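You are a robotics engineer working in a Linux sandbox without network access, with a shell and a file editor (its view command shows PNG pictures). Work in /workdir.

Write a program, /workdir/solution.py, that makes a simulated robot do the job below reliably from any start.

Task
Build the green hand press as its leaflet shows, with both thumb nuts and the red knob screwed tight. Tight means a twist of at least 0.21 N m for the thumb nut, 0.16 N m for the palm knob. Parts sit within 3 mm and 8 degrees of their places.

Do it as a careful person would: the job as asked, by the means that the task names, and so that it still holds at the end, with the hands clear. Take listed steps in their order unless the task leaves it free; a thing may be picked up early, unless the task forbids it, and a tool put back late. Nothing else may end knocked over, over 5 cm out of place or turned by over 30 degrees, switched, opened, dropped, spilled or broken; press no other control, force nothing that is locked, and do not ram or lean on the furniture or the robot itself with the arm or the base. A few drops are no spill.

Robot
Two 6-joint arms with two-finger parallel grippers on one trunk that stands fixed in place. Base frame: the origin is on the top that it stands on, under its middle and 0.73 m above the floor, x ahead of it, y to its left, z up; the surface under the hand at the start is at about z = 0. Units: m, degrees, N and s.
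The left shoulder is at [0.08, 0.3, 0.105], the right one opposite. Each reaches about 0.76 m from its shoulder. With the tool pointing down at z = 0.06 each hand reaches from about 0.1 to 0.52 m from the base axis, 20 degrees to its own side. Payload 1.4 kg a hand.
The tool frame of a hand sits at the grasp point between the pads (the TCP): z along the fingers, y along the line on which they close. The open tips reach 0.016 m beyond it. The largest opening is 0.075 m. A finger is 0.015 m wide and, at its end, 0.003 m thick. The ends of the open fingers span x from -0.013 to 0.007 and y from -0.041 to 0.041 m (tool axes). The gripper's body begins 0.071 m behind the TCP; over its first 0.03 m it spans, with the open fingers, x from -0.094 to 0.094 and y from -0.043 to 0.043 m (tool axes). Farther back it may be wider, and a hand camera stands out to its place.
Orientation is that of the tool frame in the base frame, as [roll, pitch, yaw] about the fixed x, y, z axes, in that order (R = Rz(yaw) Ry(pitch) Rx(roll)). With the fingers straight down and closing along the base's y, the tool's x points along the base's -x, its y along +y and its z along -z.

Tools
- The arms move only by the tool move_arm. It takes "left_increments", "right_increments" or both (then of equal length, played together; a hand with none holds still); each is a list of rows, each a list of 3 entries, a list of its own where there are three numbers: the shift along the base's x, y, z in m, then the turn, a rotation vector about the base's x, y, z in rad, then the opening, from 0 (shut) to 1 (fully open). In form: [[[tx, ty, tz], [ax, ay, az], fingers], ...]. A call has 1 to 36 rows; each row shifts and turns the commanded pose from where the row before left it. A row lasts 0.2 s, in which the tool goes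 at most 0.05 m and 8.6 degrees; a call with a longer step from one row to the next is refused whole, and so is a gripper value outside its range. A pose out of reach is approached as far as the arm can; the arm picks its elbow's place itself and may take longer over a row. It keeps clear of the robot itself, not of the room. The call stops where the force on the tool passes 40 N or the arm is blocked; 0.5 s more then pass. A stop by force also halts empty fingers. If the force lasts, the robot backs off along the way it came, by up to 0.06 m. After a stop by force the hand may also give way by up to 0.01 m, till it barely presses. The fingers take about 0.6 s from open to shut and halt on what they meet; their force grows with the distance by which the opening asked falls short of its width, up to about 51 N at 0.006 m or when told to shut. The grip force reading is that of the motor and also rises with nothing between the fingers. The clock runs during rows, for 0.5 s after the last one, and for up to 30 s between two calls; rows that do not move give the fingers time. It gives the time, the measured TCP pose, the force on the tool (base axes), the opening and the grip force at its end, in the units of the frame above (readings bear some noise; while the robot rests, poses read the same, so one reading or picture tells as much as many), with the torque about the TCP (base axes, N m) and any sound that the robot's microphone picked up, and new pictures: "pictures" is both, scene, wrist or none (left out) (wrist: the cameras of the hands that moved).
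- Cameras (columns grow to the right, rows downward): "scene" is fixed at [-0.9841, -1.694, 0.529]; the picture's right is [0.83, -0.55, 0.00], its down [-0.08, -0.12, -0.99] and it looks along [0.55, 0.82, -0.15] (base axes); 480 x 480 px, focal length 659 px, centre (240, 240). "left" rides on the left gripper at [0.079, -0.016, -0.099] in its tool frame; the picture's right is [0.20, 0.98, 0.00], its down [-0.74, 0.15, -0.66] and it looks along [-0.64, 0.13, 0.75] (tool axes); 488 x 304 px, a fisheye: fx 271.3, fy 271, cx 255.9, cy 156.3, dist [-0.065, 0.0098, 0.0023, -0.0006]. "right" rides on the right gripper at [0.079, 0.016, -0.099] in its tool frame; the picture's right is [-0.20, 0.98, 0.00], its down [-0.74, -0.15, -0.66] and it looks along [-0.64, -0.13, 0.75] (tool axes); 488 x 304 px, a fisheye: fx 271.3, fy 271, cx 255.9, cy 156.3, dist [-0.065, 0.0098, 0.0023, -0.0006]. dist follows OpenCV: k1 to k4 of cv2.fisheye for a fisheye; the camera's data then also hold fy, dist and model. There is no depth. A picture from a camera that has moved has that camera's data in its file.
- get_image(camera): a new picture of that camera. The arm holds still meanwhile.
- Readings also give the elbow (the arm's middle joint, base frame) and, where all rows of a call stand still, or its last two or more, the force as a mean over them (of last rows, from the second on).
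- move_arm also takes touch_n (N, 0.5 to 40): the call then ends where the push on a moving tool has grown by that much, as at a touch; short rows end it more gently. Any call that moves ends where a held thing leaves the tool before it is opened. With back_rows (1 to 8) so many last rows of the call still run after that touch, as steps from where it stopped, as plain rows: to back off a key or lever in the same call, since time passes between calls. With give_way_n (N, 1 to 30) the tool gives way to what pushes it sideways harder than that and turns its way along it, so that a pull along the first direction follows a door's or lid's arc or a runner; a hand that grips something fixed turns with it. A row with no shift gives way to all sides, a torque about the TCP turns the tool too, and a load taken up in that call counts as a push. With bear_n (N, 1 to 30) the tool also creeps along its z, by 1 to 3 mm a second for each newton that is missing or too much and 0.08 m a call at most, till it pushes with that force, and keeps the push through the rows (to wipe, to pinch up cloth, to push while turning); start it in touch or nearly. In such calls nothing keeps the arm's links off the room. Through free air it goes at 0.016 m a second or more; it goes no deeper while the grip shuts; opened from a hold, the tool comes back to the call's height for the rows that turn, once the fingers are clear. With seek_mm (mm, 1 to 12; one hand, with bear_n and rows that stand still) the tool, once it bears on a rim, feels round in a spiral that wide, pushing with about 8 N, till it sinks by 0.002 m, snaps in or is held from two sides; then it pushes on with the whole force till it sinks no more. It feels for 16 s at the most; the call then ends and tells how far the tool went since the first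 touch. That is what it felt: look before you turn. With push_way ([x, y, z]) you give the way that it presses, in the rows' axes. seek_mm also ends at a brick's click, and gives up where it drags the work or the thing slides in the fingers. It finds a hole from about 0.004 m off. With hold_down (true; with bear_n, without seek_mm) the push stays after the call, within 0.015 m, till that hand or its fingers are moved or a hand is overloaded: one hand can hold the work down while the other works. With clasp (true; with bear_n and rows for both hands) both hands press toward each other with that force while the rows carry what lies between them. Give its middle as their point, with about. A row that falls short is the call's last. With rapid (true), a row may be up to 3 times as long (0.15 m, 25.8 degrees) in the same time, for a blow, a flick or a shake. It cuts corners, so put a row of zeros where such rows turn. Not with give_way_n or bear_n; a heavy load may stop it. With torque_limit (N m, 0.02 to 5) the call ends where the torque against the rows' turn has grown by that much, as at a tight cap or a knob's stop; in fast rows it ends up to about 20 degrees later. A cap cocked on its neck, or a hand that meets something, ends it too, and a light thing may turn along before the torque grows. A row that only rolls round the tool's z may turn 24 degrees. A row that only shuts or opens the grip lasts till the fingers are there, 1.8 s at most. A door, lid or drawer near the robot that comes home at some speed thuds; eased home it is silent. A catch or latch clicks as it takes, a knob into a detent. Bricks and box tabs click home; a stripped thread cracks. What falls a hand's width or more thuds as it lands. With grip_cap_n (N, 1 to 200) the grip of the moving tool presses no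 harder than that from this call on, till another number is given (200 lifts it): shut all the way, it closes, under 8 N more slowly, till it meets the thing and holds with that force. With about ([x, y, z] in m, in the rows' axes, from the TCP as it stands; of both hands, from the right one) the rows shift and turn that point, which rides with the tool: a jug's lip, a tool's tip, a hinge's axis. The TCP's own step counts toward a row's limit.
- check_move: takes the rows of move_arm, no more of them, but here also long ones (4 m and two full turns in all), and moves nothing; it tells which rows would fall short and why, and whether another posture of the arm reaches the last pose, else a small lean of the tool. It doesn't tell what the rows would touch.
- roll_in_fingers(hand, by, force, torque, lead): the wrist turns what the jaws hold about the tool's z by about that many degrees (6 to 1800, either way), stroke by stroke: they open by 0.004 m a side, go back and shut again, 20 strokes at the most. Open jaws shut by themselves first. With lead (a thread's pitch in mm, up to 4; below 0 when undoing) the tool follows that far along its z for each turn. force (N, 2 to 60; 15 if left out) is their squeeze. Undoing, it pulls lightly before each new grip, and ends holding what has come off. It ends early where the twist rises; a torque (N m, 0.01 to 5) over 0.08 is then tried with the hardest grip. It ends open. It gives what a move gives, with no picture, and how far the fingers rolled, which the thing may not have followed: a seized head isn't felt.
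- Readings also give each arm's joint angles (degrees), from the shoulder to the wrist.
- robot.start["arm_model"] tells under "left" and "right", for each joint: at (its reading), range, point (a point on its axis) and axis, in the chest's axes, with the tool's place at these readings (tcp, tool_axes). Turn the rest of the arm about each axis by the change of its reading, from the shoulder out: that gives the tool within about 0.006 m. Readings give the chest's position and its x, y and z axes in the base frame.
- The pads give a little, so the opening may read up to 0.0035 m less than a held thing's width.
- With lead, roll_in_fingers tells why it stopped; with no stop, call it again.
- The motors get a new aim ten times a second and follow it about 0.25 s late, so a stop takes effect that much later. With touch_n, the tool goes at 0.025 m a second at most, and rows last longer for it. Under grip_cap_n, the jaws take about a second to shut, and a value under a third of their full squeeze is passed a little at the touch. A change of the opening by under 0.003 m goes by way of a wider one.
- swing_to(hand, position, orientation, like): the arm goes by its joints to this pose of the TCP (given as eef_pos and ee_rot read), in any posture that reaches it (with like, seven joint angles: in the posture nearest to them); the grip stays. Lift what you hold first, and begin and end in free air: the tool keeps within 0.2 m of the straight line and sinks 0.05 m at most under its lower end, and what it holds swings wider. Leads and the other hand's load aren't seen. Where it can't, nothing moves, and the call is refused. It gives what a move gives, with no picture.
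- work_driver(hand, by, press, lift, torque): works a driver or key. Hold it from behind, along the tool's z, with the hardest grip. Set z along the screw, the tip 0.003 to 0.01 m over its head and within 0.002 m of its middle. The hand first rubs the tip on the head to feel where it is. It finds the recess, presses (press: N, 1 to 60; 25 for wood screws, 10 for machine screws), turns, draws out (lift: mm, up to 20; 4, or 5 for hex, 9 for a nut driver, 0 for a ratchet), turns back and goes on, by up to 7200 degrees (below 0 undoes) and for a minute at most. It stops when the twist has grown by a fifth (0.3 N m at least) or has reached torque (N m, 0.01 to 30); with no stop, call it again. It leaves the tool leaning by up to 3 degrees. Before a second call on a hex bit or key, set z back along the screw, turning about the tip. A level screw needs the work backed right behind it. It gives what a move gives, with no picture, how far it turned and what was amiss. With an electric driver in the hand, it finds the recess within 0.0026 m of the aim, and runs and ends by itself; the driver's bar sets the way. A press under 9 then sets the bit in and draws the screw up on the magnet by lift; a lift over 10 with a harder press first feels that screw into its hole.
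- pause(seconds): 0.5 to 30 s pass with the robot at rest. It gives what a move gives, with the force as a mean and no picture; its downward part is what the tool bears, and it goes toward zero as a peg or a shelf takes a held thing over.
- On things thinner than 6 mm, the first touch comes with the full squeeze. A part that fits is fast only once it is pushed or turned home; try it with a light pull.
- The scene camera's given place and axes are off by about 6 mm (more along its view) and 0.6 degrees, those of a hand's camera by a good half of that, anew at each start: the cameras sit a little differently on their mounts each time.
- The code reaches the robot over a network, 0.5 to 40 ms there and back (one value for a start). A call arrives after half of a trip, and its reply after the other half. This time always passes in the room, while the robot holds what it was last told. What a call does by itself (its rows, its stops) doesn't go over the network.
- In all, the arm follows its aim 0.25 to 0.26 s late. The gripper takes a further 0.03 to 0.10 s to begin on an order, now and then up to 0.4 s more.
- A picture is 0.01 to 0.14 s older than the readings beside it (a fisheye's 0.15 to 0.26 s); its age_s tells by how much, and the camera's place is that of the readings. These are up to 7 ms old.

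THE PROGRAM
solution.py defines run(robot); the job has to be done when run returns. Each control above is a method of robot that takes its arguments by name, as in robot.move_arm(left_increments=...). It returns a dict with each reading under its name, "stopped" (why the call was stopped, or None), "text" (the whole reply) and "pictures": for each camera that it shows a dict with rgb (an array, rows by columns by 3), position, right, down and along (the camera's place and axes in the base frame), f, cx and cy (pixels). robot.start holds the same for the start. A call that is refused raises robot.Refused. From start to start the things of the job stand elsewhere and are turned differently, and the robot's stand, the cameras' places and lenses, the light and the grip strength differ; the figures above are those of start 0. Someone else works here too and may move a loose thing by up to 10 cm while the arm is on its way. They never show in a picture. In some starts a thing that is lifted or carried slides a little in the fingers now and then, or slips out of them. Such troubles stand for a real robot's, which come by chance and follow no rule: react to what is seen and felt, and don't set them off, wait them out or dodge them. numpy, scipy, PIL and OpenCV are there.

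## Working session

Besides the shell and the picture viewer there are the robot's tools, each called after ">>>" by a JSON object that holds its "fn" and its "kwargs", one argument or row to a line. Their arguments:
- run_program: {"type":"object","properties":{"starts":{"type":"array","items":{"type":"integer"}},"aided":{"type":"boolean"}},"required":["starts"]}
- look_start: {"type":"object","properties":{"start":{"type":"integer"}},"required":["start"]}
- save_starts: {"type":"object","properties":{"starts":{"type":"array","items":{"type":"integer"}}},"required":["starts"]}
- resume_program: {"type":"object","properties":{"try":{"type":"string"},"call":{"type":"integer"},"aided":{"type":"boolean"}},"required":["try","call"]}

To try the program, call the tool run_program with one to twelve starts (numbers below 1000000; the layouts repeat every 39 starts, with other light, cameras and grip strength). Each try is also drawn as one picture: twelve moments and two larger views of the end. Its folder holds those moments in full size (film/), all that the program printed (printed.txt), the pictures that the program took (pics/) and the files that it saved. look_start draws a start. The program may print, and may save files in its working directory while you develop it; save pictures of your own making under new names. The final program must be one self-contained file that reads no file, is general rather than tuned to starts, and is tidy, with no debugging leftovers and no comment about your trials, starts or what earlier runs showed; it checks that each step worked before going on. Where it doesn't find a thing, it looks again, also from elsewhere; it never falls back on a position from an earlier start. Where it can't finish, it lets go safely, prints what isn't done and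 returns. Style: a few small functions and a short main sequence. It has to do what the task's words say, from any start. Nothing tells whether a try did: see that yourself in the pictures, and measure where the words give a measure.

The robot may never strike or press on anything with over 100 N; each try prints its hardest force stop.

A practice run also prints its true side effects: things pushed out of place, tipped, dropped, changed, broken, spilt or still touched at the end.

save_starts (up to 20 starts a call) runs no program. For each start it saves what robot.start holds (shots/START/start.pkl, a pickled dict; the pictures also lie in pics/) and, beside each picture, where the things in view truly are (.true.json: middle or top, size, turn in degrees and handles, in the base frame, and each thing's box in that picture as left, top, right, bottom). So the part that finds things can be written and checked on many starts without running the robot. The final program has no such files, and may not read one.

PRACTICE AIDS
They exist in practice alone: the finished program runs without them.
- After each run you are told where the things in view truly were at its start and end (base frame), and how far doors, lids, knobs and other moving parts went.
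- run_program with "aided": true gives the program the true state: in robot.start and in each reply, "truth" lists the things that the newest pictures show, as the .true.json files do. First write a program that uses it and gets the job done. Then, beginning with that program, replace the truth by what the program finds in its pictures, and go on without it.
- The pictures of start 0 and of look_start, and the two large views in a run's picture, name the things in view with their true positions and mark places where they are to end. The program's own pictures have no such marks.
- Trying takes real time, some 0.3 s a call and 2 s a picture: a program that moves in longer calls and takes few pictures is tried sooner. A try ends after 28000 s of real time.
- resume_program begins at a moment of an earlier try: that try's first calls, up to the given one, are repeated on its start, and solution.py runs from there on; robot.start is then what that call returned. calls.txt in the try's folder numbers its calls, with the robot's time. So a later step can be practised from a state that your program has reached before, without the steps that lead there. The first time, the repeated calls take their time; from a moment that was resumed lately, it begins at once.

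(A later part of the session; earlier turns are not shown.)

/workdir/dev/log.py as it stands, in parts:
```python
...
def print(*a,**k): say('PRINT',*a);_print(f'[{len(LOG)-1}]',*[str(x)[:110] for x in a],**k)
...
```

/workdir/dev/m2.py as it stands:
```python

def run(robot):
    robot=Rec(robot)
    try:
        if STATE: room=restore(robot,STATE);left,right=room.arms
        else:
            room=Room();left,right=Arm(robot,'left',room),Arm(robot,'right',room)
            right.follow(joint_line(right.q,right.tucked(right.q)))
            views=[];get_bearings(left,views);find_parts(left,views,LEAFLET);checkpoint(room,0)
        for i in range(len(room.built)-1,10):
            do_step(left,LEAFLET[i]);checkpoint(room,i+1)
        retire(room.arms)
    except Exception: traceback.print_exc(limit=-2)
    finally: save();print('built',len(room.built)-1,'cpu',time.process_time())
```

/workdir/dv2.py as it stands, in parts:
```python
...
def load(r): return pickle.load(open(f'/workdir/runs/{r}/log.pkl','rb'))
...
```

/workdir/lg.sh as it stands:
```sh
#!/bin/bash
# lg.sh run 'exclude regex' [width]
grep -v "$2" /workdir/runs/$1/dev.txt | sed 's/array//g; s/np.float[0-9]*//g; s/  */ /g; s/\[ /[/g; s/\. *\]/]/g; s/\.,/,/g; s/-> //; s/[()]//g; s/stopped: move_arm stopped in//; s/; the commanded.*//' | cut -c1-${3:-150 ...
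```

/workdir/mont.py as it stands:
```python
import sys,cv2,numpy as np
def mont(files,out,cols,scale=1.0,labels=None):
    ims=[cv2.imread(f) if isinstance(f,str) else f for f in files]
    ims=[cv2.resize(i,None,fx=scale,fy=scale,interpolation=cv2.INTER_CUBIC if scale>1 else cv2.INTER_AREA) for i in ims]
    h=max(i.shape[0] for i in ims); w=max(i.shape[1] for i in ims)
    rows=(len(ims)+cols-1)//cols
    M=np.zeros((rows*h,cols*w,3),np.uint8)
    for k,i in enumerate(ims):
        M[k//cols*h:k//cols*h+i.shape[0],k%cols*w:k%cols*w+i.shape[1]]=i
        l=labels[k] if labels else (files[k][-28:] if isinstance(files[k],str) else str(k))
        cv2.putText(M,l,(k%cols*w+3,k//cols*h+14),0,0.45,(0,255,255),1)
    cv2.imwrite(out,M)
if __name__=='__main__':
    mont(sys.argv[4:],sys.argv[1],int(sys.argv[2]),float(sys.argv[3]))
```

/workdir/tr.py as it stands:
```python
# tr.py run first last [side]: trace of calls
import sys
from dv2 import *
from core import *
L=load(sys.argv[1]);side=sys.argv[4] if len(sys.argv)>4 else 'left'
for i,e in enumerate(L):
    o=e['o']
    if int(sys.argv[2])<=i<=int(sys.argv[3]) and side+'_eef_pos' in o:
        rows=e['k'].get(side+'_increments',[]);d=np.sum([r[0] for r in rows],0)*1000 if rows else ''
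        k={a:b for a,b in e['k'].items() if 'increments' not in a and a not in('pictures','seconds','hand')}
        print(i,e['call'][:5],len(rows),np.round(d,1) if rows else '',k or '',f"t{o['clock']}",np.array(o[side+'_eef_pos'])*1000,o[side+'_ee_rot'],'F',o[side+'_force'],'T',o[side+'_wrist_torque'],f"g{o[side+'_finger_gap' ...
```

```bash
cd /workdir; for s in 0 5 13 20; do echo == $s; ./lg.sh 026_start$s "^$" 170 | grep "PRINT\|in_place\|put_down\|heard" ; done
```

```text
== 0
[69] put_down 122.6
[113] in_place die 1.0, 0.7772944758590692, [0.29, -0.44, 0.38, -0. , 0. , 0] true [348, 188, 26], 90.0, 0 t190.2
[169] in_place spring 0.5909617467576234, 0.5723172628304821, [0.38, 0.6 , 1.08, -0. , 0. , -0] true [347, 133, 43], 8.0, 0 t270.9
[212] in_place spring 0.8267951140968449, 0.5331230283911672, [0.18, -0.06, -0.67, -0. , 0. , -0] true [348, 243, 43], 90.0, 0 t332.6
[263] in_place ram 0.8042557817618441, 0.9217391304347826, [-0.68, 0.34, 1.48, -0. , -0. , -0] true [348, 188, 103], -90.0, 0 t405.4
[323] in_place collar 0.725, 0.68212927756654, [-0.41, 0.24, 0.45, 0. , 0. , 0] true [348, 133, 88], -34.0, 0 t487.8
[368] in_place collar 0.7893342772983762, 0.631484794275492, [0.32, 0.07, 1.52, -0. , -0. , 0] true [348, 243, 88], -29.0, 0 t546.0
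[432] in_place bridge 0.9035608679545628, 0.6980091148956584, [-0.01, -0.14, 0.32, 0. , 0. , -0.01] true [348, 187, 102], 90.0, 0 t629.1
[439] PRINT the thumb nut is not where it was seen
[557] in_place thumb nut 0.6790216725648152, 0.7587373167981961, [-0.41, 0.15, 1.61, -0. , -0. , 0] true [348, 133, 114], 111.0, 0 t850.0
[682] in_place thumb nut 0.6726225971810186, 0.7732769044740024, [-0.14, -0.25, -1.02, -0. , -0. , 0] true [348, 243, 114], -66.0, 0 t1057.5
[869] PRINT the knob did not go on
[870] put_down 1293.8
[1044] in_place knob 0.625, 0.9467353951890034, [0.34, 0.09, -0.56, 0. , 0. , 0] true [348, 188, 150], -75.0, 0 t1581.8
[1047] PRINT built 10 cpu 118.57809853
== 5
[66] PRINT the die slipped out of the fingers
[67] PRINT the arm was stopped on its way: stopped in row 2 left hand: the held thing left the tool
[69] PRINT the arm was stopped on its way: stopped in row 9 left hand: the arm was blocked forearm on something outside
[70] PRINT the arm was stopped on its way: stopped in row 2 left hand: the arm was blocked forearm on something outside
[71] PRINT the arm was stopped on its way: stopped in row 2 left hand: the arm was blocked forearm on something outside
[71] PRINT built 0 cpu 17.205051718
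== 13
[96] in_place die 0.9650512271952277, 0.9463753723932473, [0.41, -0.05, 0.42, 0. , 0. , 0] true [348, 138, 26], 91.0, 0 t165.0
[112] PRINT the spring slipped out of the fingers
[113] PRINT the arm was stopped on its way: stopped in row 2 left hand: the held thing left the tool
[182] in_place spring 0.8040152614262384, 0.557774607703281, [-0.04, 0.19, 0.32, 0. , 0. , -0] true [347, 83, 43], -92.0, 0 t300.4
[237] in_place spring 0.8311877360071138, 0.540084388185654, [0.1 , 0.02, 0.16, 0. , -0. , 0] true [347, 193, 43], 6.0, 0 t379.4
[281] in_place ram 0.7440290140741949, 0.9385113268608414, [0.32, -0.08, -0.83, -0. , 0.01, -0] true [348, 138, 103], -90.0, 0 t444.3
[325] in_place collar 0.7988256259919123, 0.62004662004662, [-0.05, 0.6 , 1.17, 0. , -0. , 0] true [348, 83, 88], 99.0, 0 t506.9
[369] in_place collar 0.7241379310344828, 0.622778675282714, [-0.08, 0.22, 0.7 , -0. , 0. , -0] true [348, 193, 88], -24.0, 0 t564.9
[475] in_place bridge 0.9287545312148636, 0.8527070063694268, [-0.87, 0.54, -1.42, -0. , 0. , 0] true [347, 137, 102], 90.0, 0 t707.6
[582] in_place thumb nut 0.6921440887960945, 0.811340206185567, [-0.47, -0. , 0.52, -0. , -0. , -0] true [348, 83, 114], -107.0, 0 t897.2
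[587] PRINT the thumb nut is not where it was seen
[622] PRINT the hand did not get down to the thumb nut: None
[646] PRINT the thumb nut is not where it was seen
[675] PRINT the thumb nut is not where it was seen
[908] PRINT the thumb nut slipped out of the fingers
[908] PRINT built 8 cpu 125.476772087
== 20
[72] PRINT the arm was stopped on its way: left hand out of reach, approached as far as the arm can
[98] PRINT the hand did not get down to the die: left hand out of reach, approached as far as the arm can
[136] PRINT the arm was stopped on its way: stopped in row 12 left hand: the arm was blocked forearm on something outside
[162] PRINT the hand did not get down to the die: stopped in row 6 left hand: the arm was blocked forearm on something outside
[163] PRINT the arm was stopped on its way: left hand out of reach, approached as far as the arm can
[163] PRINT built 0 cpu 54.841182501
```

```bash
cd /workdir; ./lg.sh 026_start5 "fit \|settle\|lookout\|^ \|^\[\[" 210 | tail -14; python3 tr.py 026_start5 62 71 | cut -c1-150; python3 - <<'E'
from dv2 import *
L=load('026_start5')
for i in range(66,72): print(i,L[i]['o']['left_joint angles'],L[i]['o']['left_elbow'])
L=load('026_start20')
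for i in (70,71,72,96,97,98,135,136,161,162,163):
  o=L[i]['o']
  if 'left_elbow' in o: print(i,o['left_joint angles'],o['left_eef_pos'],o['left_ee_rot'],[(k,v) for k,v in o.items() if 'reach' in k])
print(L[0]['o']['arm_model']['left']['range'])
E
./lg.sh 026_start20 "fit \|settle\|lookout\|^ \|^\[\[" 170 | head -12
```

```text
[54] choose_grip die [265. -70] merit 6.5 pitch 20 at [-4.36 0. 19.55] q [-63.82 34.72 72.24 72.39 19.34 84.31] direct True
[57] locate [266.18 -70.56 1.42 -0. -0.03 27.21] true [267, -69, 8], -153.0, 0
[58] pick die 114.1
[60] locate [266.33 -70.83 1.92 -0.01 -0.17 27.32] true [267, -69, 8], -153.0, 0
[66] PRINT the die slipped out of the fingers
[67]  row 2 left hand: the held thing left the tool
[67] PRINT the arm was stopped on its way: stopped in row 2 left hand: the held thing left the tool
[69]  row 9 left hand: the arm was blocked forearm on something outside
[69] PRINT the arm was stopped on its way: stopped in row 9 left hand: the arm was blocked forearm on something outside
[70]  row 2 left hand: the arm was blocked forearm on something outside
[70] PRINT the arm was stopped on its way: stopped in row 2 left hand: the arm was blocked forearm on something outside
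[71]  row 2 left hand: the arm was blocked forearm on something outside
[71] PRINT the arm was stopped on its way: stopped in row 2 left hand: the arm was blocked forearm on something outside
[71] PRINT built 0 cpu 17.205051718
62 move_ 13 [-0.  0. -5.]  t119.4 [259.5 -72.3  42.5] [178.3, 19.6, -157.5] F [-0.4, 1.3, 0.1] T [0.0, -0.03, -0.01] g48.0/0.0 
63 move_ 5 [ -0.    0.  -19.3]  t120.9 [258.1 -71.8  24.1] [178.4, 19.6, -157.6] F [-0.1, 0.5, 0.1] T [0.01, 0.03, 0.0] g48.0/0.1 
64 move_ 2 [ 0.8 -0.6 -2.4]  t121.8 [259.2 -72.4  21.6] [178.4, 19.6, -157.5] F [-0.4, 1.7, -0.1] T [-0.02, 0.0, 0.0] g48.0/0.1 
65 move_ 2 [0. 0. 0.] {'grip_cap_n': 200} t122.9 [259.  -72.6  21.5] [178.3, 19.6, -157.6] F [-1.7, 2.1, 1.2] T [-0.06, -0.02, 0.01] g35.6/58.0 
66 move_ 3 [-0.7  0.6 45.7]  t124.1 [259.8 -73.4  63.3] [178.5, 19.6, -157.5] F [-0.1, -0.4, -1.4] T [-0.04, 0.01, 0.01] g0.0/42.4 
67 move_ 3 [ 0.8 -0.8 48.9]  t124.9 [257.3 -69.9  69.5] [177.3, 19.5, -158.0] F [1.1, -0.4, 0.4] T [0.0, -0.01, 0.0] g0.0/42.9 stopped in row 2 (left 
68 move_ 3 [-0.   0.1 50. ]  t126.1 [260.2 -76.3 120.6] [179.8, 19.7, -157.2] F [-0.4, 2.8, -1.4] T [-0.01, 0.0, 0.05] g0.0/42.7 
69 move_ 9 [-129.1  130.6  137.3]  t128.5 [137.2  57.6 250.9] [-147.0, 2.4, -154.4] F [0.3, 0.5, -0.9] T [-0.03, 0.01, 0.02] g0.0/42.5 stopped in row 
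70 move_ 2 [-6.2  3.2  6.4]  t130.4 [133.   48.2 247.1] [-147.9, 2.2, -155.7] F [-0.1, 0.7, -1.7] T [0.0, 0.01, -0.01] g0.0/42.9 stopped in row 2 (lef
71 move_ 2 [-9.7 10.  10.4]  t131.4 [129.9  52.1 252.4] [-146.6, 1.5, -155.2] F [0.5, 0.0, 0.0] T [-0.01, -0.01, 0.01] g0.0/42.7 stopped in row 2 (lef
66 [63.8, 35.9, 0.0, 70.1, 74.2, 109.7, 86.7] [0.1372, 0.143, 0.3187]
67 [63.9, 36.0, 0.0, 68.6, 76.7, 109.7, 86.7] [0.1372, 0.143, 0.3187]
68 [63.9, 36.5, 0.0, 56.1, 86.4, 109.7, 86.6] [0.1381, 0.1408, 0.3168]
69 [63.4, -27.8, 0.0, 104.3, 70.4, 91.4, 87.8] [0.0139, 0.3921, 0.339]
70 [65.2, -25.9, 0.0, 103.8, 69.9, 91.6, 88.4] [0.02, 0.3861, 0.3431]
71 [65.2, -27.7, 0.0, 104.3, 70.0, 91.2, 89.2] [0.0168, 0.3929, 0.3392]
70 [31.6, -38.6, 0.0, 132.9, 76.9, 71.0, -62.8] [0.1549, 0.2219, 0.1086] [-179.3, 20.8, 84.2] []
72 [31.7, -39.3, 0.0, 142.5, 69.5, 71.0, -62.5] [0.1492, 0.2244, 0.067] [-177.8, 20.2, 84.9] [('left hand out of reach, approached as far as the arm can', "row 2 (row 2: the arm would meet the robot's body; short by 0.008 m and 0.0 degrees)")]
96 [33.0, -38.5, 0.0, 146.3, 63.7, 70.3, -61.7] [0.1523, 0.2167, 0.05] [-178.3, 21.4, 84.2] []
97 [33.0, -38.6, 0.0, 146.7, 63.8, 70.2, -62.2] [0.1504, 0.2181, 0.0479] [-178.0, 21.2, 83.8] [('left hand out of reach, approached as far as the arm can', "row 2 (row 2: the arm would meet the robot's body; short by 0.005 m and 1.0 degrees)")]
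98 [33.3, -38.7, 0.0, 146.5, 63.7, 72.0, -58.8] [0.1516, 0.2209, 0.0487] [-178.0, 19.8, 86.9] []
135 [18.8, -12.6, 0.0, 110.5, 79.4, 117.1, -103.7] [0.3175, 0.3325, 0.1865] [-176.0, -27.0, 57.2] []
136 [32.2, -38.3, 0.0, 132.5, 76.7, 74.7, -59.0] [0.1587, 0.229, 0.1093] [179.9, 17.7, 87.5] []
161 [33.3, -38.7, 0.0, 151.5, 58.6, 72.0, -56.5] [0.1479, 0.2224, 0.0271] [-177.3, 19.7, 89.3] []
162 [33.2, -38.7, 0.0, 151.5, 58.8, 71.9, -56.7] [0.1477, 0.2227, 0.0272] [-177.2, 19.7, 89.3] [('left hand out of reach, approached as far as the arm can', "row 1 (row 1: the arm would meet the robot's body; short by 0.016 m and 1.0 degrees)")]
163 [33.2, -38.7, 0.0, 151.5, 58.8, 71.9, -56.7] [0.1477, 0.2226, 0.0273] [-177.2, 19.7, 89.3] [('left hand out of reach, approached as far as the arm can', "row 1 (row 1: the arm would meet the robot's body; short by 0.029 m and 0.0 degrees)")]
[[-148.0, 173.0], [-88.0, 118.0], [0.0, 0.0], [2.0, 175.0], [-88.0, 88.0], [2.0, 178.0], [-118.0, 118.0]]
[35] calibrate [-0. 0.59 -0.39 -0.94 1.77 0.43] [300.22 135.44 0. 0. 0. 90.2 ]
[67] find_parts wall 450.0 ram[240. 330] bridge[435. -172.5] die[152.5 212.5] knob[220. 147.5] collar[215. 90] collar[365. 147.5] thumb nut[437.5 195] thumb nut[330. 240]
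[68] choose_grip die [152.5 212.5] merit 5.7 pitch 20 at [4.36 -0. 19.55] q [-32.23 -39.62 144.54 66.37 -19.47 -61.73] direct True
[71] locate [149.12 209.69 2.12 0.06 0.13 88.71] true [149, 213, 8], -91.0, 0
[72] PRINT the arm was stopped on its way: left hand out of reach, approached as far as the arm can
[88] find_parts wall 450.0 ram[237.5 332.5] bridge[435. -170] die[155. 207.5] knob[222.5 145] collar[215. 85] collar[367.5 147.5] thumb nut[330. 240] thumb nut[437.5 195]
[89] choose_grip die [155. 207.5] merit 6.5 pitch 20 at [4.36 -0. 19.55] q [-33.23 -37.35 143.67 66.26 -20.09 -65.89] direct True
[92] locate [148.98 208.46 1.63 0.06 0.05 88.43] true [149, 213, 8], -91.0, 0
[93] pick die 177.3
[95] locate [148.83 209.93 2.3 0.12 -0.01 88.89] true [149, 213, 8], -91.0, 0
[96]  row 3 left hand: the arm was blocked forearm on something outside
[98]  row 2 left hand: the arm was blocked forearm on something outside
```

```bash
cd /workdir; ls; wc -l src/* dev/*; cat build.sh
```

```text
__pycache__
a.py
build.sh
cal1.py
cal2.py
cal3.py
cal4.py
cal5.py
col.py
core.py
det1.py
det2.py
dev
dev_head.py
dv.py
dv2.py
ed.py
ef.py
far.py
fb2.py
fb3.py
fing2.py
fingers.py
fitbase.py
kin.py
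lag.py
lag2.py
lay.py
lg.sh
mont.py
parts.py
pics
runs
shots
show.py
solution.py
src
start0
surv0.py
t1.py
t2.py
t3.py
t4.py
t5.py
t6.py
t7.py
tmp
tr.py
tri.py
v1.py
  132 src/10_geom.py
   90 src/20_kin.py
  181 src/30_view.py
  174 src/40_parts.py
   44 src/45_room.py
  175 src/50_arm.py
   76 src/60_plan.py
   94 src/70_look.py
  110 src/80_work.py
  166 src/85_fit.py
   37 src/90_main.py
   92 dev/log.py
   13 dev/m1.py
   14 dev/m2.py
   43 dev/s1.py
   43 dev/s2.py
   19 dev/s3.py
   15 dev/sid.py
   11 dev/survey.py
 1529 total
#!/bin/bash
# build.sh [dev main [state file]]  -> solution.py ; core.py = importable core
cd /workdir
cat src/[1-8]*.py src/90*.py > core.py
if [ -n "$1" ]; then
 cat core.py dev/log.py > solution.py
 if [ -n "$2" ]; then echo "STATE=pickle.loads(base64.b64decode('$(base64 -w0 $2)'));CALL0=$(basename $2 .pkl | sed 's/.*_//')" >> solution.py; else echo "STATE=None;CALL0=0" >> solution.py; fi
 cat $1 >> solution.py
else cat core.py src/99*.py > solution.py; fi
python3 -m py_compile solution.py
```

```bash
cd /workdir; cat src/10_geom.py src/20_kin.py src/30_view.py
```

```text
"""Builds the hand press with the left hand, guided by its camera.

Lengths are in mm and angles in rad; poses are 4 x 4 matrices.
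"""
from contextlib import suppress
from copy import copy
from dataclasses import dataclass
from functools import cached_property
from itertools import product

import cv2
import numpy as np
from numpy.linalg import inv, norm
from scipy.ndimage import distance_transform_edt, map_coordinates
from scipy.optimize import least_squares
from scipy.spatial.transform import Rotation

DEG = np.pi / 180
DICE = np.random.default_rng(0)


class Trouble(Exception):
    """A step did not work."""


# ---------------------------------------------------------------- poses and solids

def frame(R=np.eye(3), p=(0, 0, 0)):
    M = np.zeros(np.broadcast_shapes(np.shape(R)[:-2], np.shape(p)[:-1]) + (4, 4))
    M[..., :3, :3], M[..., :3, 3], M[..., 3, 3] = R, p, 1
    return M


def turn(w):
    return Rotation.from_rotvec(np.reshape(w, (-1, 3))).as_matrix().reshape(np.shape(w)[:-1] + (3, 3))


def turn_of(M):
    return Rotation.from_matrix(M[..., :3, :3].reshape(-1, 3, 3)).as_rotvec().reshape(M.shape[:-2] + (3,))


def twist(x):
    return frame(turn(x[..., 3:]), x[..., :3])


def untwist(M):
    return np.concatenate([M[..., :3, 3], turn_of(M)], -1)


def at(x=0, y=0, z=0, yaw=0):
    return frame(turn([0, 0, yaw]), (x, y, z))


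def apply(M, points):
    return points @ np.swapaxes(M[..., :3, :3], -1, -2) + M[..., None, :3, 3]


def unit(v):
    return v / (norm(v, axis=-1, keepdims=True) + 1e-12)


def nearest_turn(pose, like, freely):
    """The pose, turned about its upright axis in a way that doesn't matter, as near as can be to another."""
    x, y, _ = pose[:3, :3].T @ like[:3, 0]
    return pose @ at(yaw=np.arctan2(y, x) if freely else np.pi * (x < 0))


def pointing(yaw, pitch=0, roll=0):
    """Tool axes: fingers down, camera looking along yaw, tips swung that way by pitch."""
    return Rotation.from_euler('ZYX', [yaw, -pitch, roll]).as_matrix() @ np.diag([-1., 1, -1])


class Solid:
    """A convex body lofted through rings of corners, lowest first; one ring alone is a rim."""

    def __init__(self, rings, tint=(0, 0, 0)):
        V = np.array(rings, float)
        W = np.roll(V, -1, 1)
        up = np.broadcast_to([0, 0, 1.], V[:1].shape)
        side = unit(np.cross(W[1:] - V[:-1], V[1:] - W[:-1]))
        faces = np.concatenate([-up if len(V) > 1 else up, side, up])

        def join(*arrays):
            return np.concatenate([a.reshape(-1, 3) for a in arrays])
        self.tint, self.rim, self.corners = tint, len(V) == 1, join(V)
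        self.starts, self.ends = join(V, V[:-1]), join(W, V[1:])
        self.beside = join(faces[:-1], np.roll(side, 1, 1)), join(faces[1:], side)
        self.sharp = ((self.beside[0] * self.beside[1]).sum(1) < 0.6) | self.rim
        self.normals = join(side, -up[:, 0], up[:, 0])
        self.offsets = (self.normals * join(V[:-1], V[0, 0], V[-1, 0])).sum(1)

    def hides(self, points, eye, margin):
        if self.rim:
            return np.zeros(len(points), bool)
        f = points @ self.normals.T - self.offsets - margin
        g = eye @ self.normals.T - self.offsets - margin
        with np.errstate(all='ignore'):
            t = f / (f - g)
        enters = np.where(f > 0, np.where(g > 0, 2, t), 0).max(1)
        leaves = np.where((g > 0) & (f <= 0), t, 1).min(1)
        return enters < leaves


def rod(x, y, profile, tint=(0, 0, 0), sides=24):
    """profile: (height, radius) pairs."""
    a = np.arange(sides) * 2 * np.pi / sides
    return Solid([np.c_[x + r * np.cos(a), y + r * np.sin(a), z + 0 * a] for z, r in profile], tint)


def box(a, b, profile, tint=(0, 0, 0)):
    """Half sizes a and b; profile: (height, inset) pairs."""
    return Solid([[(i * (a - c), j * (b - c), z) for i, j in ((1, 1), (-1, 1), (-1, -1), (1, -1))]
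                  for z, c in profile], tint)


def slab(x0, x1, y0, y1, z0, z1):
    return Solid([[(x1, y1, z), (x0, y1, z), (x0, y0, z), (x1, y0, z)] for z in (z0, z1)])


def distance(bodies, points, far=90):
    """How far each point is from the nearest of the (solids, pose) bodies, up to far."""
    flat = points.reshape(-1, 3)
    nearest = np.full(len(flat), float(far))
    for solids, pose in bodies:
        corners = apply(pose, np.concatenate([s.corners for s in solids]))
        near = ((flat > corners.min(0) - far) & (flat < corners.max(0) + far)).all(1)
        local = apply(inv(pose), flat[near])
        for s in solids:
            if not s.rim and near.any():
                nearest[near] = np.minimum(nearest[near], (s.normals @ local.T - s.offsets[:, None]).max(0))
    return nearest.reshape(points.shape[:-1])


# ---------------------------------------------------------------- the arm's geometry

class Chain:
    """Kinematics of one arm; joint angles may come in batches."""

    def __init__(self, start, side):
        model = start['arm_model'][side]
        live = [i for i, axis in enumerate(model['axis']) if any(axis)]
        chest = frame(np.transpose(start['chest axes']), np.multiply(start['chest position'], 1000))
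        self.points = apply(chest, np.array(model['point'])[live] * 1000)
        axes = unit(np.array(model['axis'])[live])
        sense = np.sign(axes.sum(1))                    # the two arms count some joints in opposite ways
        self.axes = axes * sense[:, None] @ chest[:3, :3].T
        self.live, self.scale = live, sense * DEG
        self.home = self.posture(model['at'])
        self.low, self.high = np.sort([self.posture(ends) for ends in np.transpose(model['range'])], axis=0)
        self.home_tool = chest @ frame(np.transpose(model['tool_axes']), np.multiply(model['tcp'], 1000))

    def posture(self, degrees):
        return (np.array(degrees)[self.live] - [0, 0, 0, 0, 90, 0]) * self.scale

    def corrected(self, offsets, shift):
        """The chain of an arm whose joints are off by offsets, and whose tool at home is off by shift."""
        true = copy(self)
        true.home = self.home - offsets
        shift = shift + (self.home_tool - true.tool(self.home))[:3, 3]
        true.points, true.home_tool = self.points + shift, at(*shift) @ self.home_tool
        return true

    def links(self, q):
        """Joint points, joint axes and the tool's pose."""
        M, points, axes = np.eye(4), [], []
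        for k, (p, a) in enumerate(zip(self.points, self.axes)):
            R = turn(a * (q[..., k, None] - self.home[k]))
            M = M @ frame(R, p - R @ p)
            points.append(M[..., :3, :3] @ p + M[..., :3, 3])
            axes.append(M[..., :3, :3] @ a)
        return np.stack(points, -2), np.stack(axes, -2), M @ self.home_tool

    def tool(self, q):
        return self.links(q)[2]

    def guess(self, goal):
        """A posture from which solve converges."""
        x, y = np.moveaxis(goal[..., :2, 3] - self.points[0, :2], -1, 0)
        q = np.broadcast_to(self.home, x.shape + (6,)).copy()
        q[..., 0] = np.arctan2(y, x)
        heading = np.arctan2(-goal[..., 0, 1], goal[..., 1, 1])
        q[..., 5] = (heading - q[..., 0] + np.pi) % (2 * np.pi) - np.pi
        return q

    def solve(self, goal, q, low, high, tip=np.zeros(3)):
        """Joint angles for a tool pose, and the angle and length by which they miss it.

        At a joint's limit the tool leans, and the tip (in tool axes) keeps its place.
        """
        for _ in range(12):
            q = np.clip(q, low, high)
            points, axes, tool = self.links(q)
            here = tool[..., :3, :3] @ tip + tool[..., :3, 3]
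            miss = np.concatenate([goal[..., :3, :3] @ tip + goal[..., :3, 3] - here,
                                   20 * turn_of(goal @ inv(tool))], -1)
            J = np.concatenate([np.cross(axes, here[..., None, :] - points), 20 * axes], -1)
            step = np.linalg.solve(J @ np.swapaxes(J, -1, -2) + 0.1 * np.eye(6), J @ miss[..., None])[..., 0]
            J = J * ~(((q >= high) & (step > 0)) | ((q <= low) & (step < 0)))[..., None]
            step = np.linalg.solve(J @ np.swapaxes(J, -1, -2) + 0.1 * np.eye(6), J @ miss[..., None])[..., 0]
            q = q + step / np.maximum(1, abs(step).max(-1, keepdims=True) / 0.4)
        return np.clip(q, low, high), norm(miss[..., 3:], axis=-1) / 20, norm(miss[..., :3], axis=-1)


def hand_balls(gap, side):
    """Balls (x, y, z, radius) that cover the hand, in tool axes."""
    finger = [(14.3, 1.7, (5.5, 0.5, -5)), (5, 3, (4, -4, -12)), (-6, 4, (3, -5, -13, -21)), (-18, 5.5, (2, -9, -20, -31)),
              (-32, 8.5, (-1, -14, -27, -40)), (-53, 12, (-4, -24, -44, -64, -80))]
    balls = [(x, s * (gap / 2 + r), z, r) for z, r, xs in finger for x in xs for s in (1, -1)]
    balls += [(x, y, -76, 16) for x in (-6, -30, -54, -78) for y in (-30, -10, 10, 30)]
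    balls += [(-44, 0, z, 31) for z in (-110, -145, -180)]
    y = -16 if side == 'left' else 16
    balls += [(-15 + 100 * t, y * t, -115 + 10 * t, 8) for t in (.15, .3, .45, .6, .75)] + [(85, y, -105, 18)]
    return np.array(balls, float)


def arm_balls(points, axes):
    """Centres and radii of balls that cover the upper arm, the forearm and the wrist."""
    t = np.linspace(0, 1, 6)[:, None]
    shoulder, elbow, wrist, cross = (points[..., k, None, :] for k in (1, 2, 3, 4))
    centres = [shoulder + t * (elbow - shoulder), elbow + t[1:] * (wrist - elbow), cross + 18 * axes[..., 4, None, :]]
    return np.concatenate(centres, -2), np.array([48, 46, 36, 36, 48, 54, 44, 36, 36, 36, 44, 44.])


# ---------------------------------------------------------------- pictures and model fitting

FINGER = [(-42, -55, 2.4, 18.8), (-11.5, -29.5, 0.6, 7.2), (16, -5.4, -0.3, 2.3)]   # z, back edge, inner and outer face


def fingers(gap, sections=FINGER):
    def ring(side, z, back, inner, outer):
        y0, y1 = sorted((side * (gap / 2 + inner), side * (gap / 2 + outer)))
        return [(7.3, y1, z), (back, y1, z), (back, y0, z), (7.3, y0, z)]
    return [Solid([ring(side, *c) for c in sections], (-.4, -.4, -.4)) for side in (1, -1)]


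def palm(gap):
    return fingers(gap, [(-66, -75, 2.8, 25), FINGER[0]]) + [slab(-94, 9, -50, 50, -90, -57)]


class Lens:
    def __init__(self, picture):
        self.focal, self.centre = np.array([picture['f'], picture['fy']]), np.array([picture['cx'], picture['cy']])
        self.bend, self.size = np.array(picture['dist'], float), np.array(picture['rgb'].shape[1::-1])

    def project(self, points):
        r = np.hypot(points[..., 0], points[..., 1])
        t = np.minimum(np.arctan2(r, points[..., 2]), 1.5)
        scale = t * np.polyval(np.r_[self.bend[::-1], 1], t * t) / np.maximum(r, 1e-9)
        return self.centre + self.focal * scale[..., None] * points[..., :2]

    def shows(self, pixels, border=4):
        return ((pixels > border) & (pixels < self.size - 1 - border)).all(-1)


def camera_pose(picture):
    axes = Rotation.from_matrix(np.transpose([picture['right'], picture['down'], picture['along']]))
    return frame(axes.as_matrix(), np.multiply(picture['position'], 1000))


class View:
    """One picture of a hand camera, with the joint readings that go with it."""

    def __init__(self, arm, picture):
        self.arm, self.lens, self.rgb, self.gap = arm, Lens(picture), picture['rgb'], arm.gap
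        self.image = cv2.GaussianBlur(self.rgb.astype(np.float32), (0, 0), 0.6)
        self.q = arm.posture_for(camera_pose(picture) @ inv(arm.given_mount))
        self.fitted = [part.body for part in arm.room.built[1:]]

    @property
    def tool(self):
        return self.arm.chain.tool(self.q)

    @property
    def pose(self):
        return self.tool @ self.arm.mount

    @property
    def hand(self):
        return fingers(self.gap, FINGER[::2]) + palm(self.gap), self.tool

    def pixels(self, points):
        return self.lens.project(apply(inv(self.pose), points))

    def mask(self, bodies):
        """The pixels that the bodies cover."""
        mask = np.zeros(self.rgb.shape[:2], np.uint8)
        for solids, pose in bodies:
            for s in solids:
                along = np.linspace(s.starts, s.ends, 5).reshape(-1, 3)
                cv2.fillConvexPoly(mask, cv2.convexHull(np.int32(self.pixels(apply(pose, along)))), 1)
        return mask

    @cached_property
    def colours(self):
        """A mask for each colour, told by how its hue differs from the table's; and one of usable pixels."""
        logs = np.log(cv2.GaussianBlur(self.image, (0, 0), 0.7) + 4)
        red, warm = np.moveaxis(-np.diff(logs) - self.arm.table_hue, -1, 0)
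        yellow = warm - 1.35 * red
        usable = cv2.dilate(self.mask([self.hand] + self.fitted) | (self.image.max(2) < 3), np.ones((9, 9), np.uint8)) == 0
        wood = np.float32((yellow > -0.14) & (yellow < 0.07) & (abs(warm) < 0.15) & usable)
        light = logs[..., 1] - (cv2.blur(logs[..., 1] * wood, (61, 61)) + 1e-3 * np.median(logs[..., 1])) / (
            cv2.blur(wood, (61, 61)) + 1e-3)
        grey = (abs(yellow) < 0.15) & (warm > -0.45) & (warm < -0.15)
        coils = cv2.morphologyEx(np.uint8((warm < -0.38) & (yellow < 0.2)), cv2.MORPH_CLOSE, np.ones((5, 5), np.uint8)) > 0
        return dict(usable=usable, table=(wood > 0) & ~coils & (light > -0.6) & (light < 0.4), blue=coils,
                    yellow=(abs(red) < 0.26) & (yellow > np.where(light > 0.5, 0.12, 0.35)),
                    green=(red < -0.3) & (yellow > 0.3), red=(red > 0.35) & (warm < 0.12),
                    steel=grey & (light > -0.1), black=grey & (light < -0.1))


def visible_edges(lens, solids, M, covers):
    """Points on the edges that a camera sees of solids at M (camera axes), about one to three pixels."""
    eye, found = inv(M)[:3, 3], []
    for s in solids:
        facing = [((eye - s.starts) * n).sum(1) > 0 for n in s.beside]
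        rim = facing[0] != facing[1]
        k = np.nonzero(rim | (facing[0] & s.sharp))[0]
        length = norm(lens.project(apply(M, s.starts[k])) - lens.project(apply(M, s.ends[k])), axis=1) / 3
        count = np.maximum(length, 1).astype(int)
        k, n = np.repeat(k, count), np.repeat(count, count)
        share = (np.arange(len(k)) - np.repeat(np.cumsum(count) - count, count) + 0.5) / n
        way = s.ends[k] - s.starts[k]
        found.append((s.starts[k] + way * share[:, None], unit(way), s.beside[0][k] + s.beside[1][k],
                      rim[k, None] * np.array(s.tint), np.minimum(np.repeat(length, count) / n, 1)))
    edges = [np.concatenate(column) for column in zip(*found)]
    seen = lens.shows(lens.project(apply(M, edges[0])))
    for others, N, margin in [(solids, M, -0.15)] + covers:
        points, eye = apply(inv(N) @ M, edges[0]), inv(N)[:3, 3]
        for s in others:
            seen &= ~s.hides(points, eye, margin)
    return [column[seen] for column in edges]


def match_edges(view, edges, M, reach):
    """Finds each edge point in the picture, within reach pixels: its pixel, its normal and a weight."""
    points, ways, outward, tints, weights = edges
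    here, ahead, outside = (view.lens.project(apply(M, points + d)) for d in (0, 0.1 * ways, 0.1 * outward))
    along = unit(ahead - here)
    across = np.c_[-along[:, 1], along[:, 0]]
    across *= np.where(((outside - here) * across).sum(1) < 0, -1, 1)[:, None]
    steps = np.arange(-reach - 1.5, reach + 1.51, 0.5)
    lines = here[:, None] + across[:, None] * steps[:, None]
    profile = sum(cv2.remap(view.image, np.float32(lines + a * along[:, None]), None, cv2.INTER_CUBIC,
                            borderMode=cv2.BORDER_REPLICATE) for a in (-1, 0, 1)) / 3
    slope, steps = norm(profile[:, 2:] - profile[:, :-2], axis=2), steps[2:-2]
    before, middle, after = slope[:, :-2], slope[:, 1:-1], slope[:, 2:]
    hue = (np.log(np.maximum(profile, 0) + 8) * tints[:, None]).sum(2)
    leaves_hue = np.clip((hue[:, :-4] - hue[:, 4:]) / 0.1, 0.15, 1)
    score = ((middle >= before) & (middle >= after)) * leaves_hue * np.sqrt(middle) * np.exp(-0.85 * (steps / reach) ** 2)
    best = np.arange(len(points)), score.argmax(1)
    before, middle, after = before[best], middle[best], after[best]
    shift = steps[best[1]] + 0.25 * (before - after) / np.minimum(before - 2 * middle + after, -1e-6)
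    return here + across * shift[:, None], across, (score[best] > 0) * np.clip((middle - 2) / 10, 0, 1) * weights


@dataclass
class Fit:
    view: View
    M: np.ndarray           # the body in camera axes
    firmness: np.ndarray    # how firmly the edges fix each of the six ways it can move
    quality: float          # the share of its visible edges that lie on edges of the picture
    size: float             # how many edge points were visible

    @property
    def pose(self):
        return self.view.pose @ self.M


def fit(view, solids, pose, spread, covers=(), tries=3):
    """Lays the solids' edges on the picture, starting from a pose known to within spread (own axes)."""
    camera = inv(view.pose)
    covers = [(others, camera @ N, 1.5) for others, N in covers]
    expected, prior, rng = camera @ pose, np.diag(1 / np.square(spread)), np.random.default_rng(0)

    def settle(M, reaches):
        for reach in reaches:
            edges = visible_edges(view.lens, solids, M, covers)
            if len(edges[0]) < 10:
                return Fit(view, expected, np.zeros((6, 6)), 0, 0)
            points, (targets, across, weights) = edges[0], match_edges(view, edges, M, reach)
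            for _ in range(4):
                here = view.lens.project(apply(M, points))
                miss = ((here - targets) * across).sum(1)
                g = ((view.lens.project(apply(M, points + 0.01 * np.eye(3)[:, None])) - here) * across).sum(2).T / 0.01
                J, w = np.c_[g, np.cross(points, g)], weights / (1 + (5 * miss / reach) ** 2) ** 1.5
                H = J.T @ (J * w[:, None])
                M = M @ twist(-np.linalg.solve(H + prior, J.T @ (w * miss) + prior @ untwist(inv(expected) @ M)))
        return Fit(view, M, H, (weights * (abs(miss) < 0.7)).sum() / edges[4].sum(), edges[4].sum())

    best = settle(expected, (8, 6, 4, 3, 2, 2))
    for k in range(tries):
        jolt = rng.normal(size=6) * np.minimum(spread, [2, 2, 2, .015, .015, .015])
        other = settle(best.M @ twist(jolt), (5, 3, 2, 2)) if k else settle(expected, (3, 2, 2, 2))
        best = max(best, other, key=lambda f: f.quality)
    return best



def fit_fingers(view):
    def attempt(pose, tries=0):
        return fit(view, fingers(view.gap), pose, [4, 4, 4, .01, .01, .01], [(palm(view.gap), pose)], tries)
    starts = [view.tool @ at(*shift) for shift in product((-3.5, 3.5), repeat=3)]
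    return attempt(max(map(attempt, starts), key=lambda f: f.quality).pose, tries=4)
```

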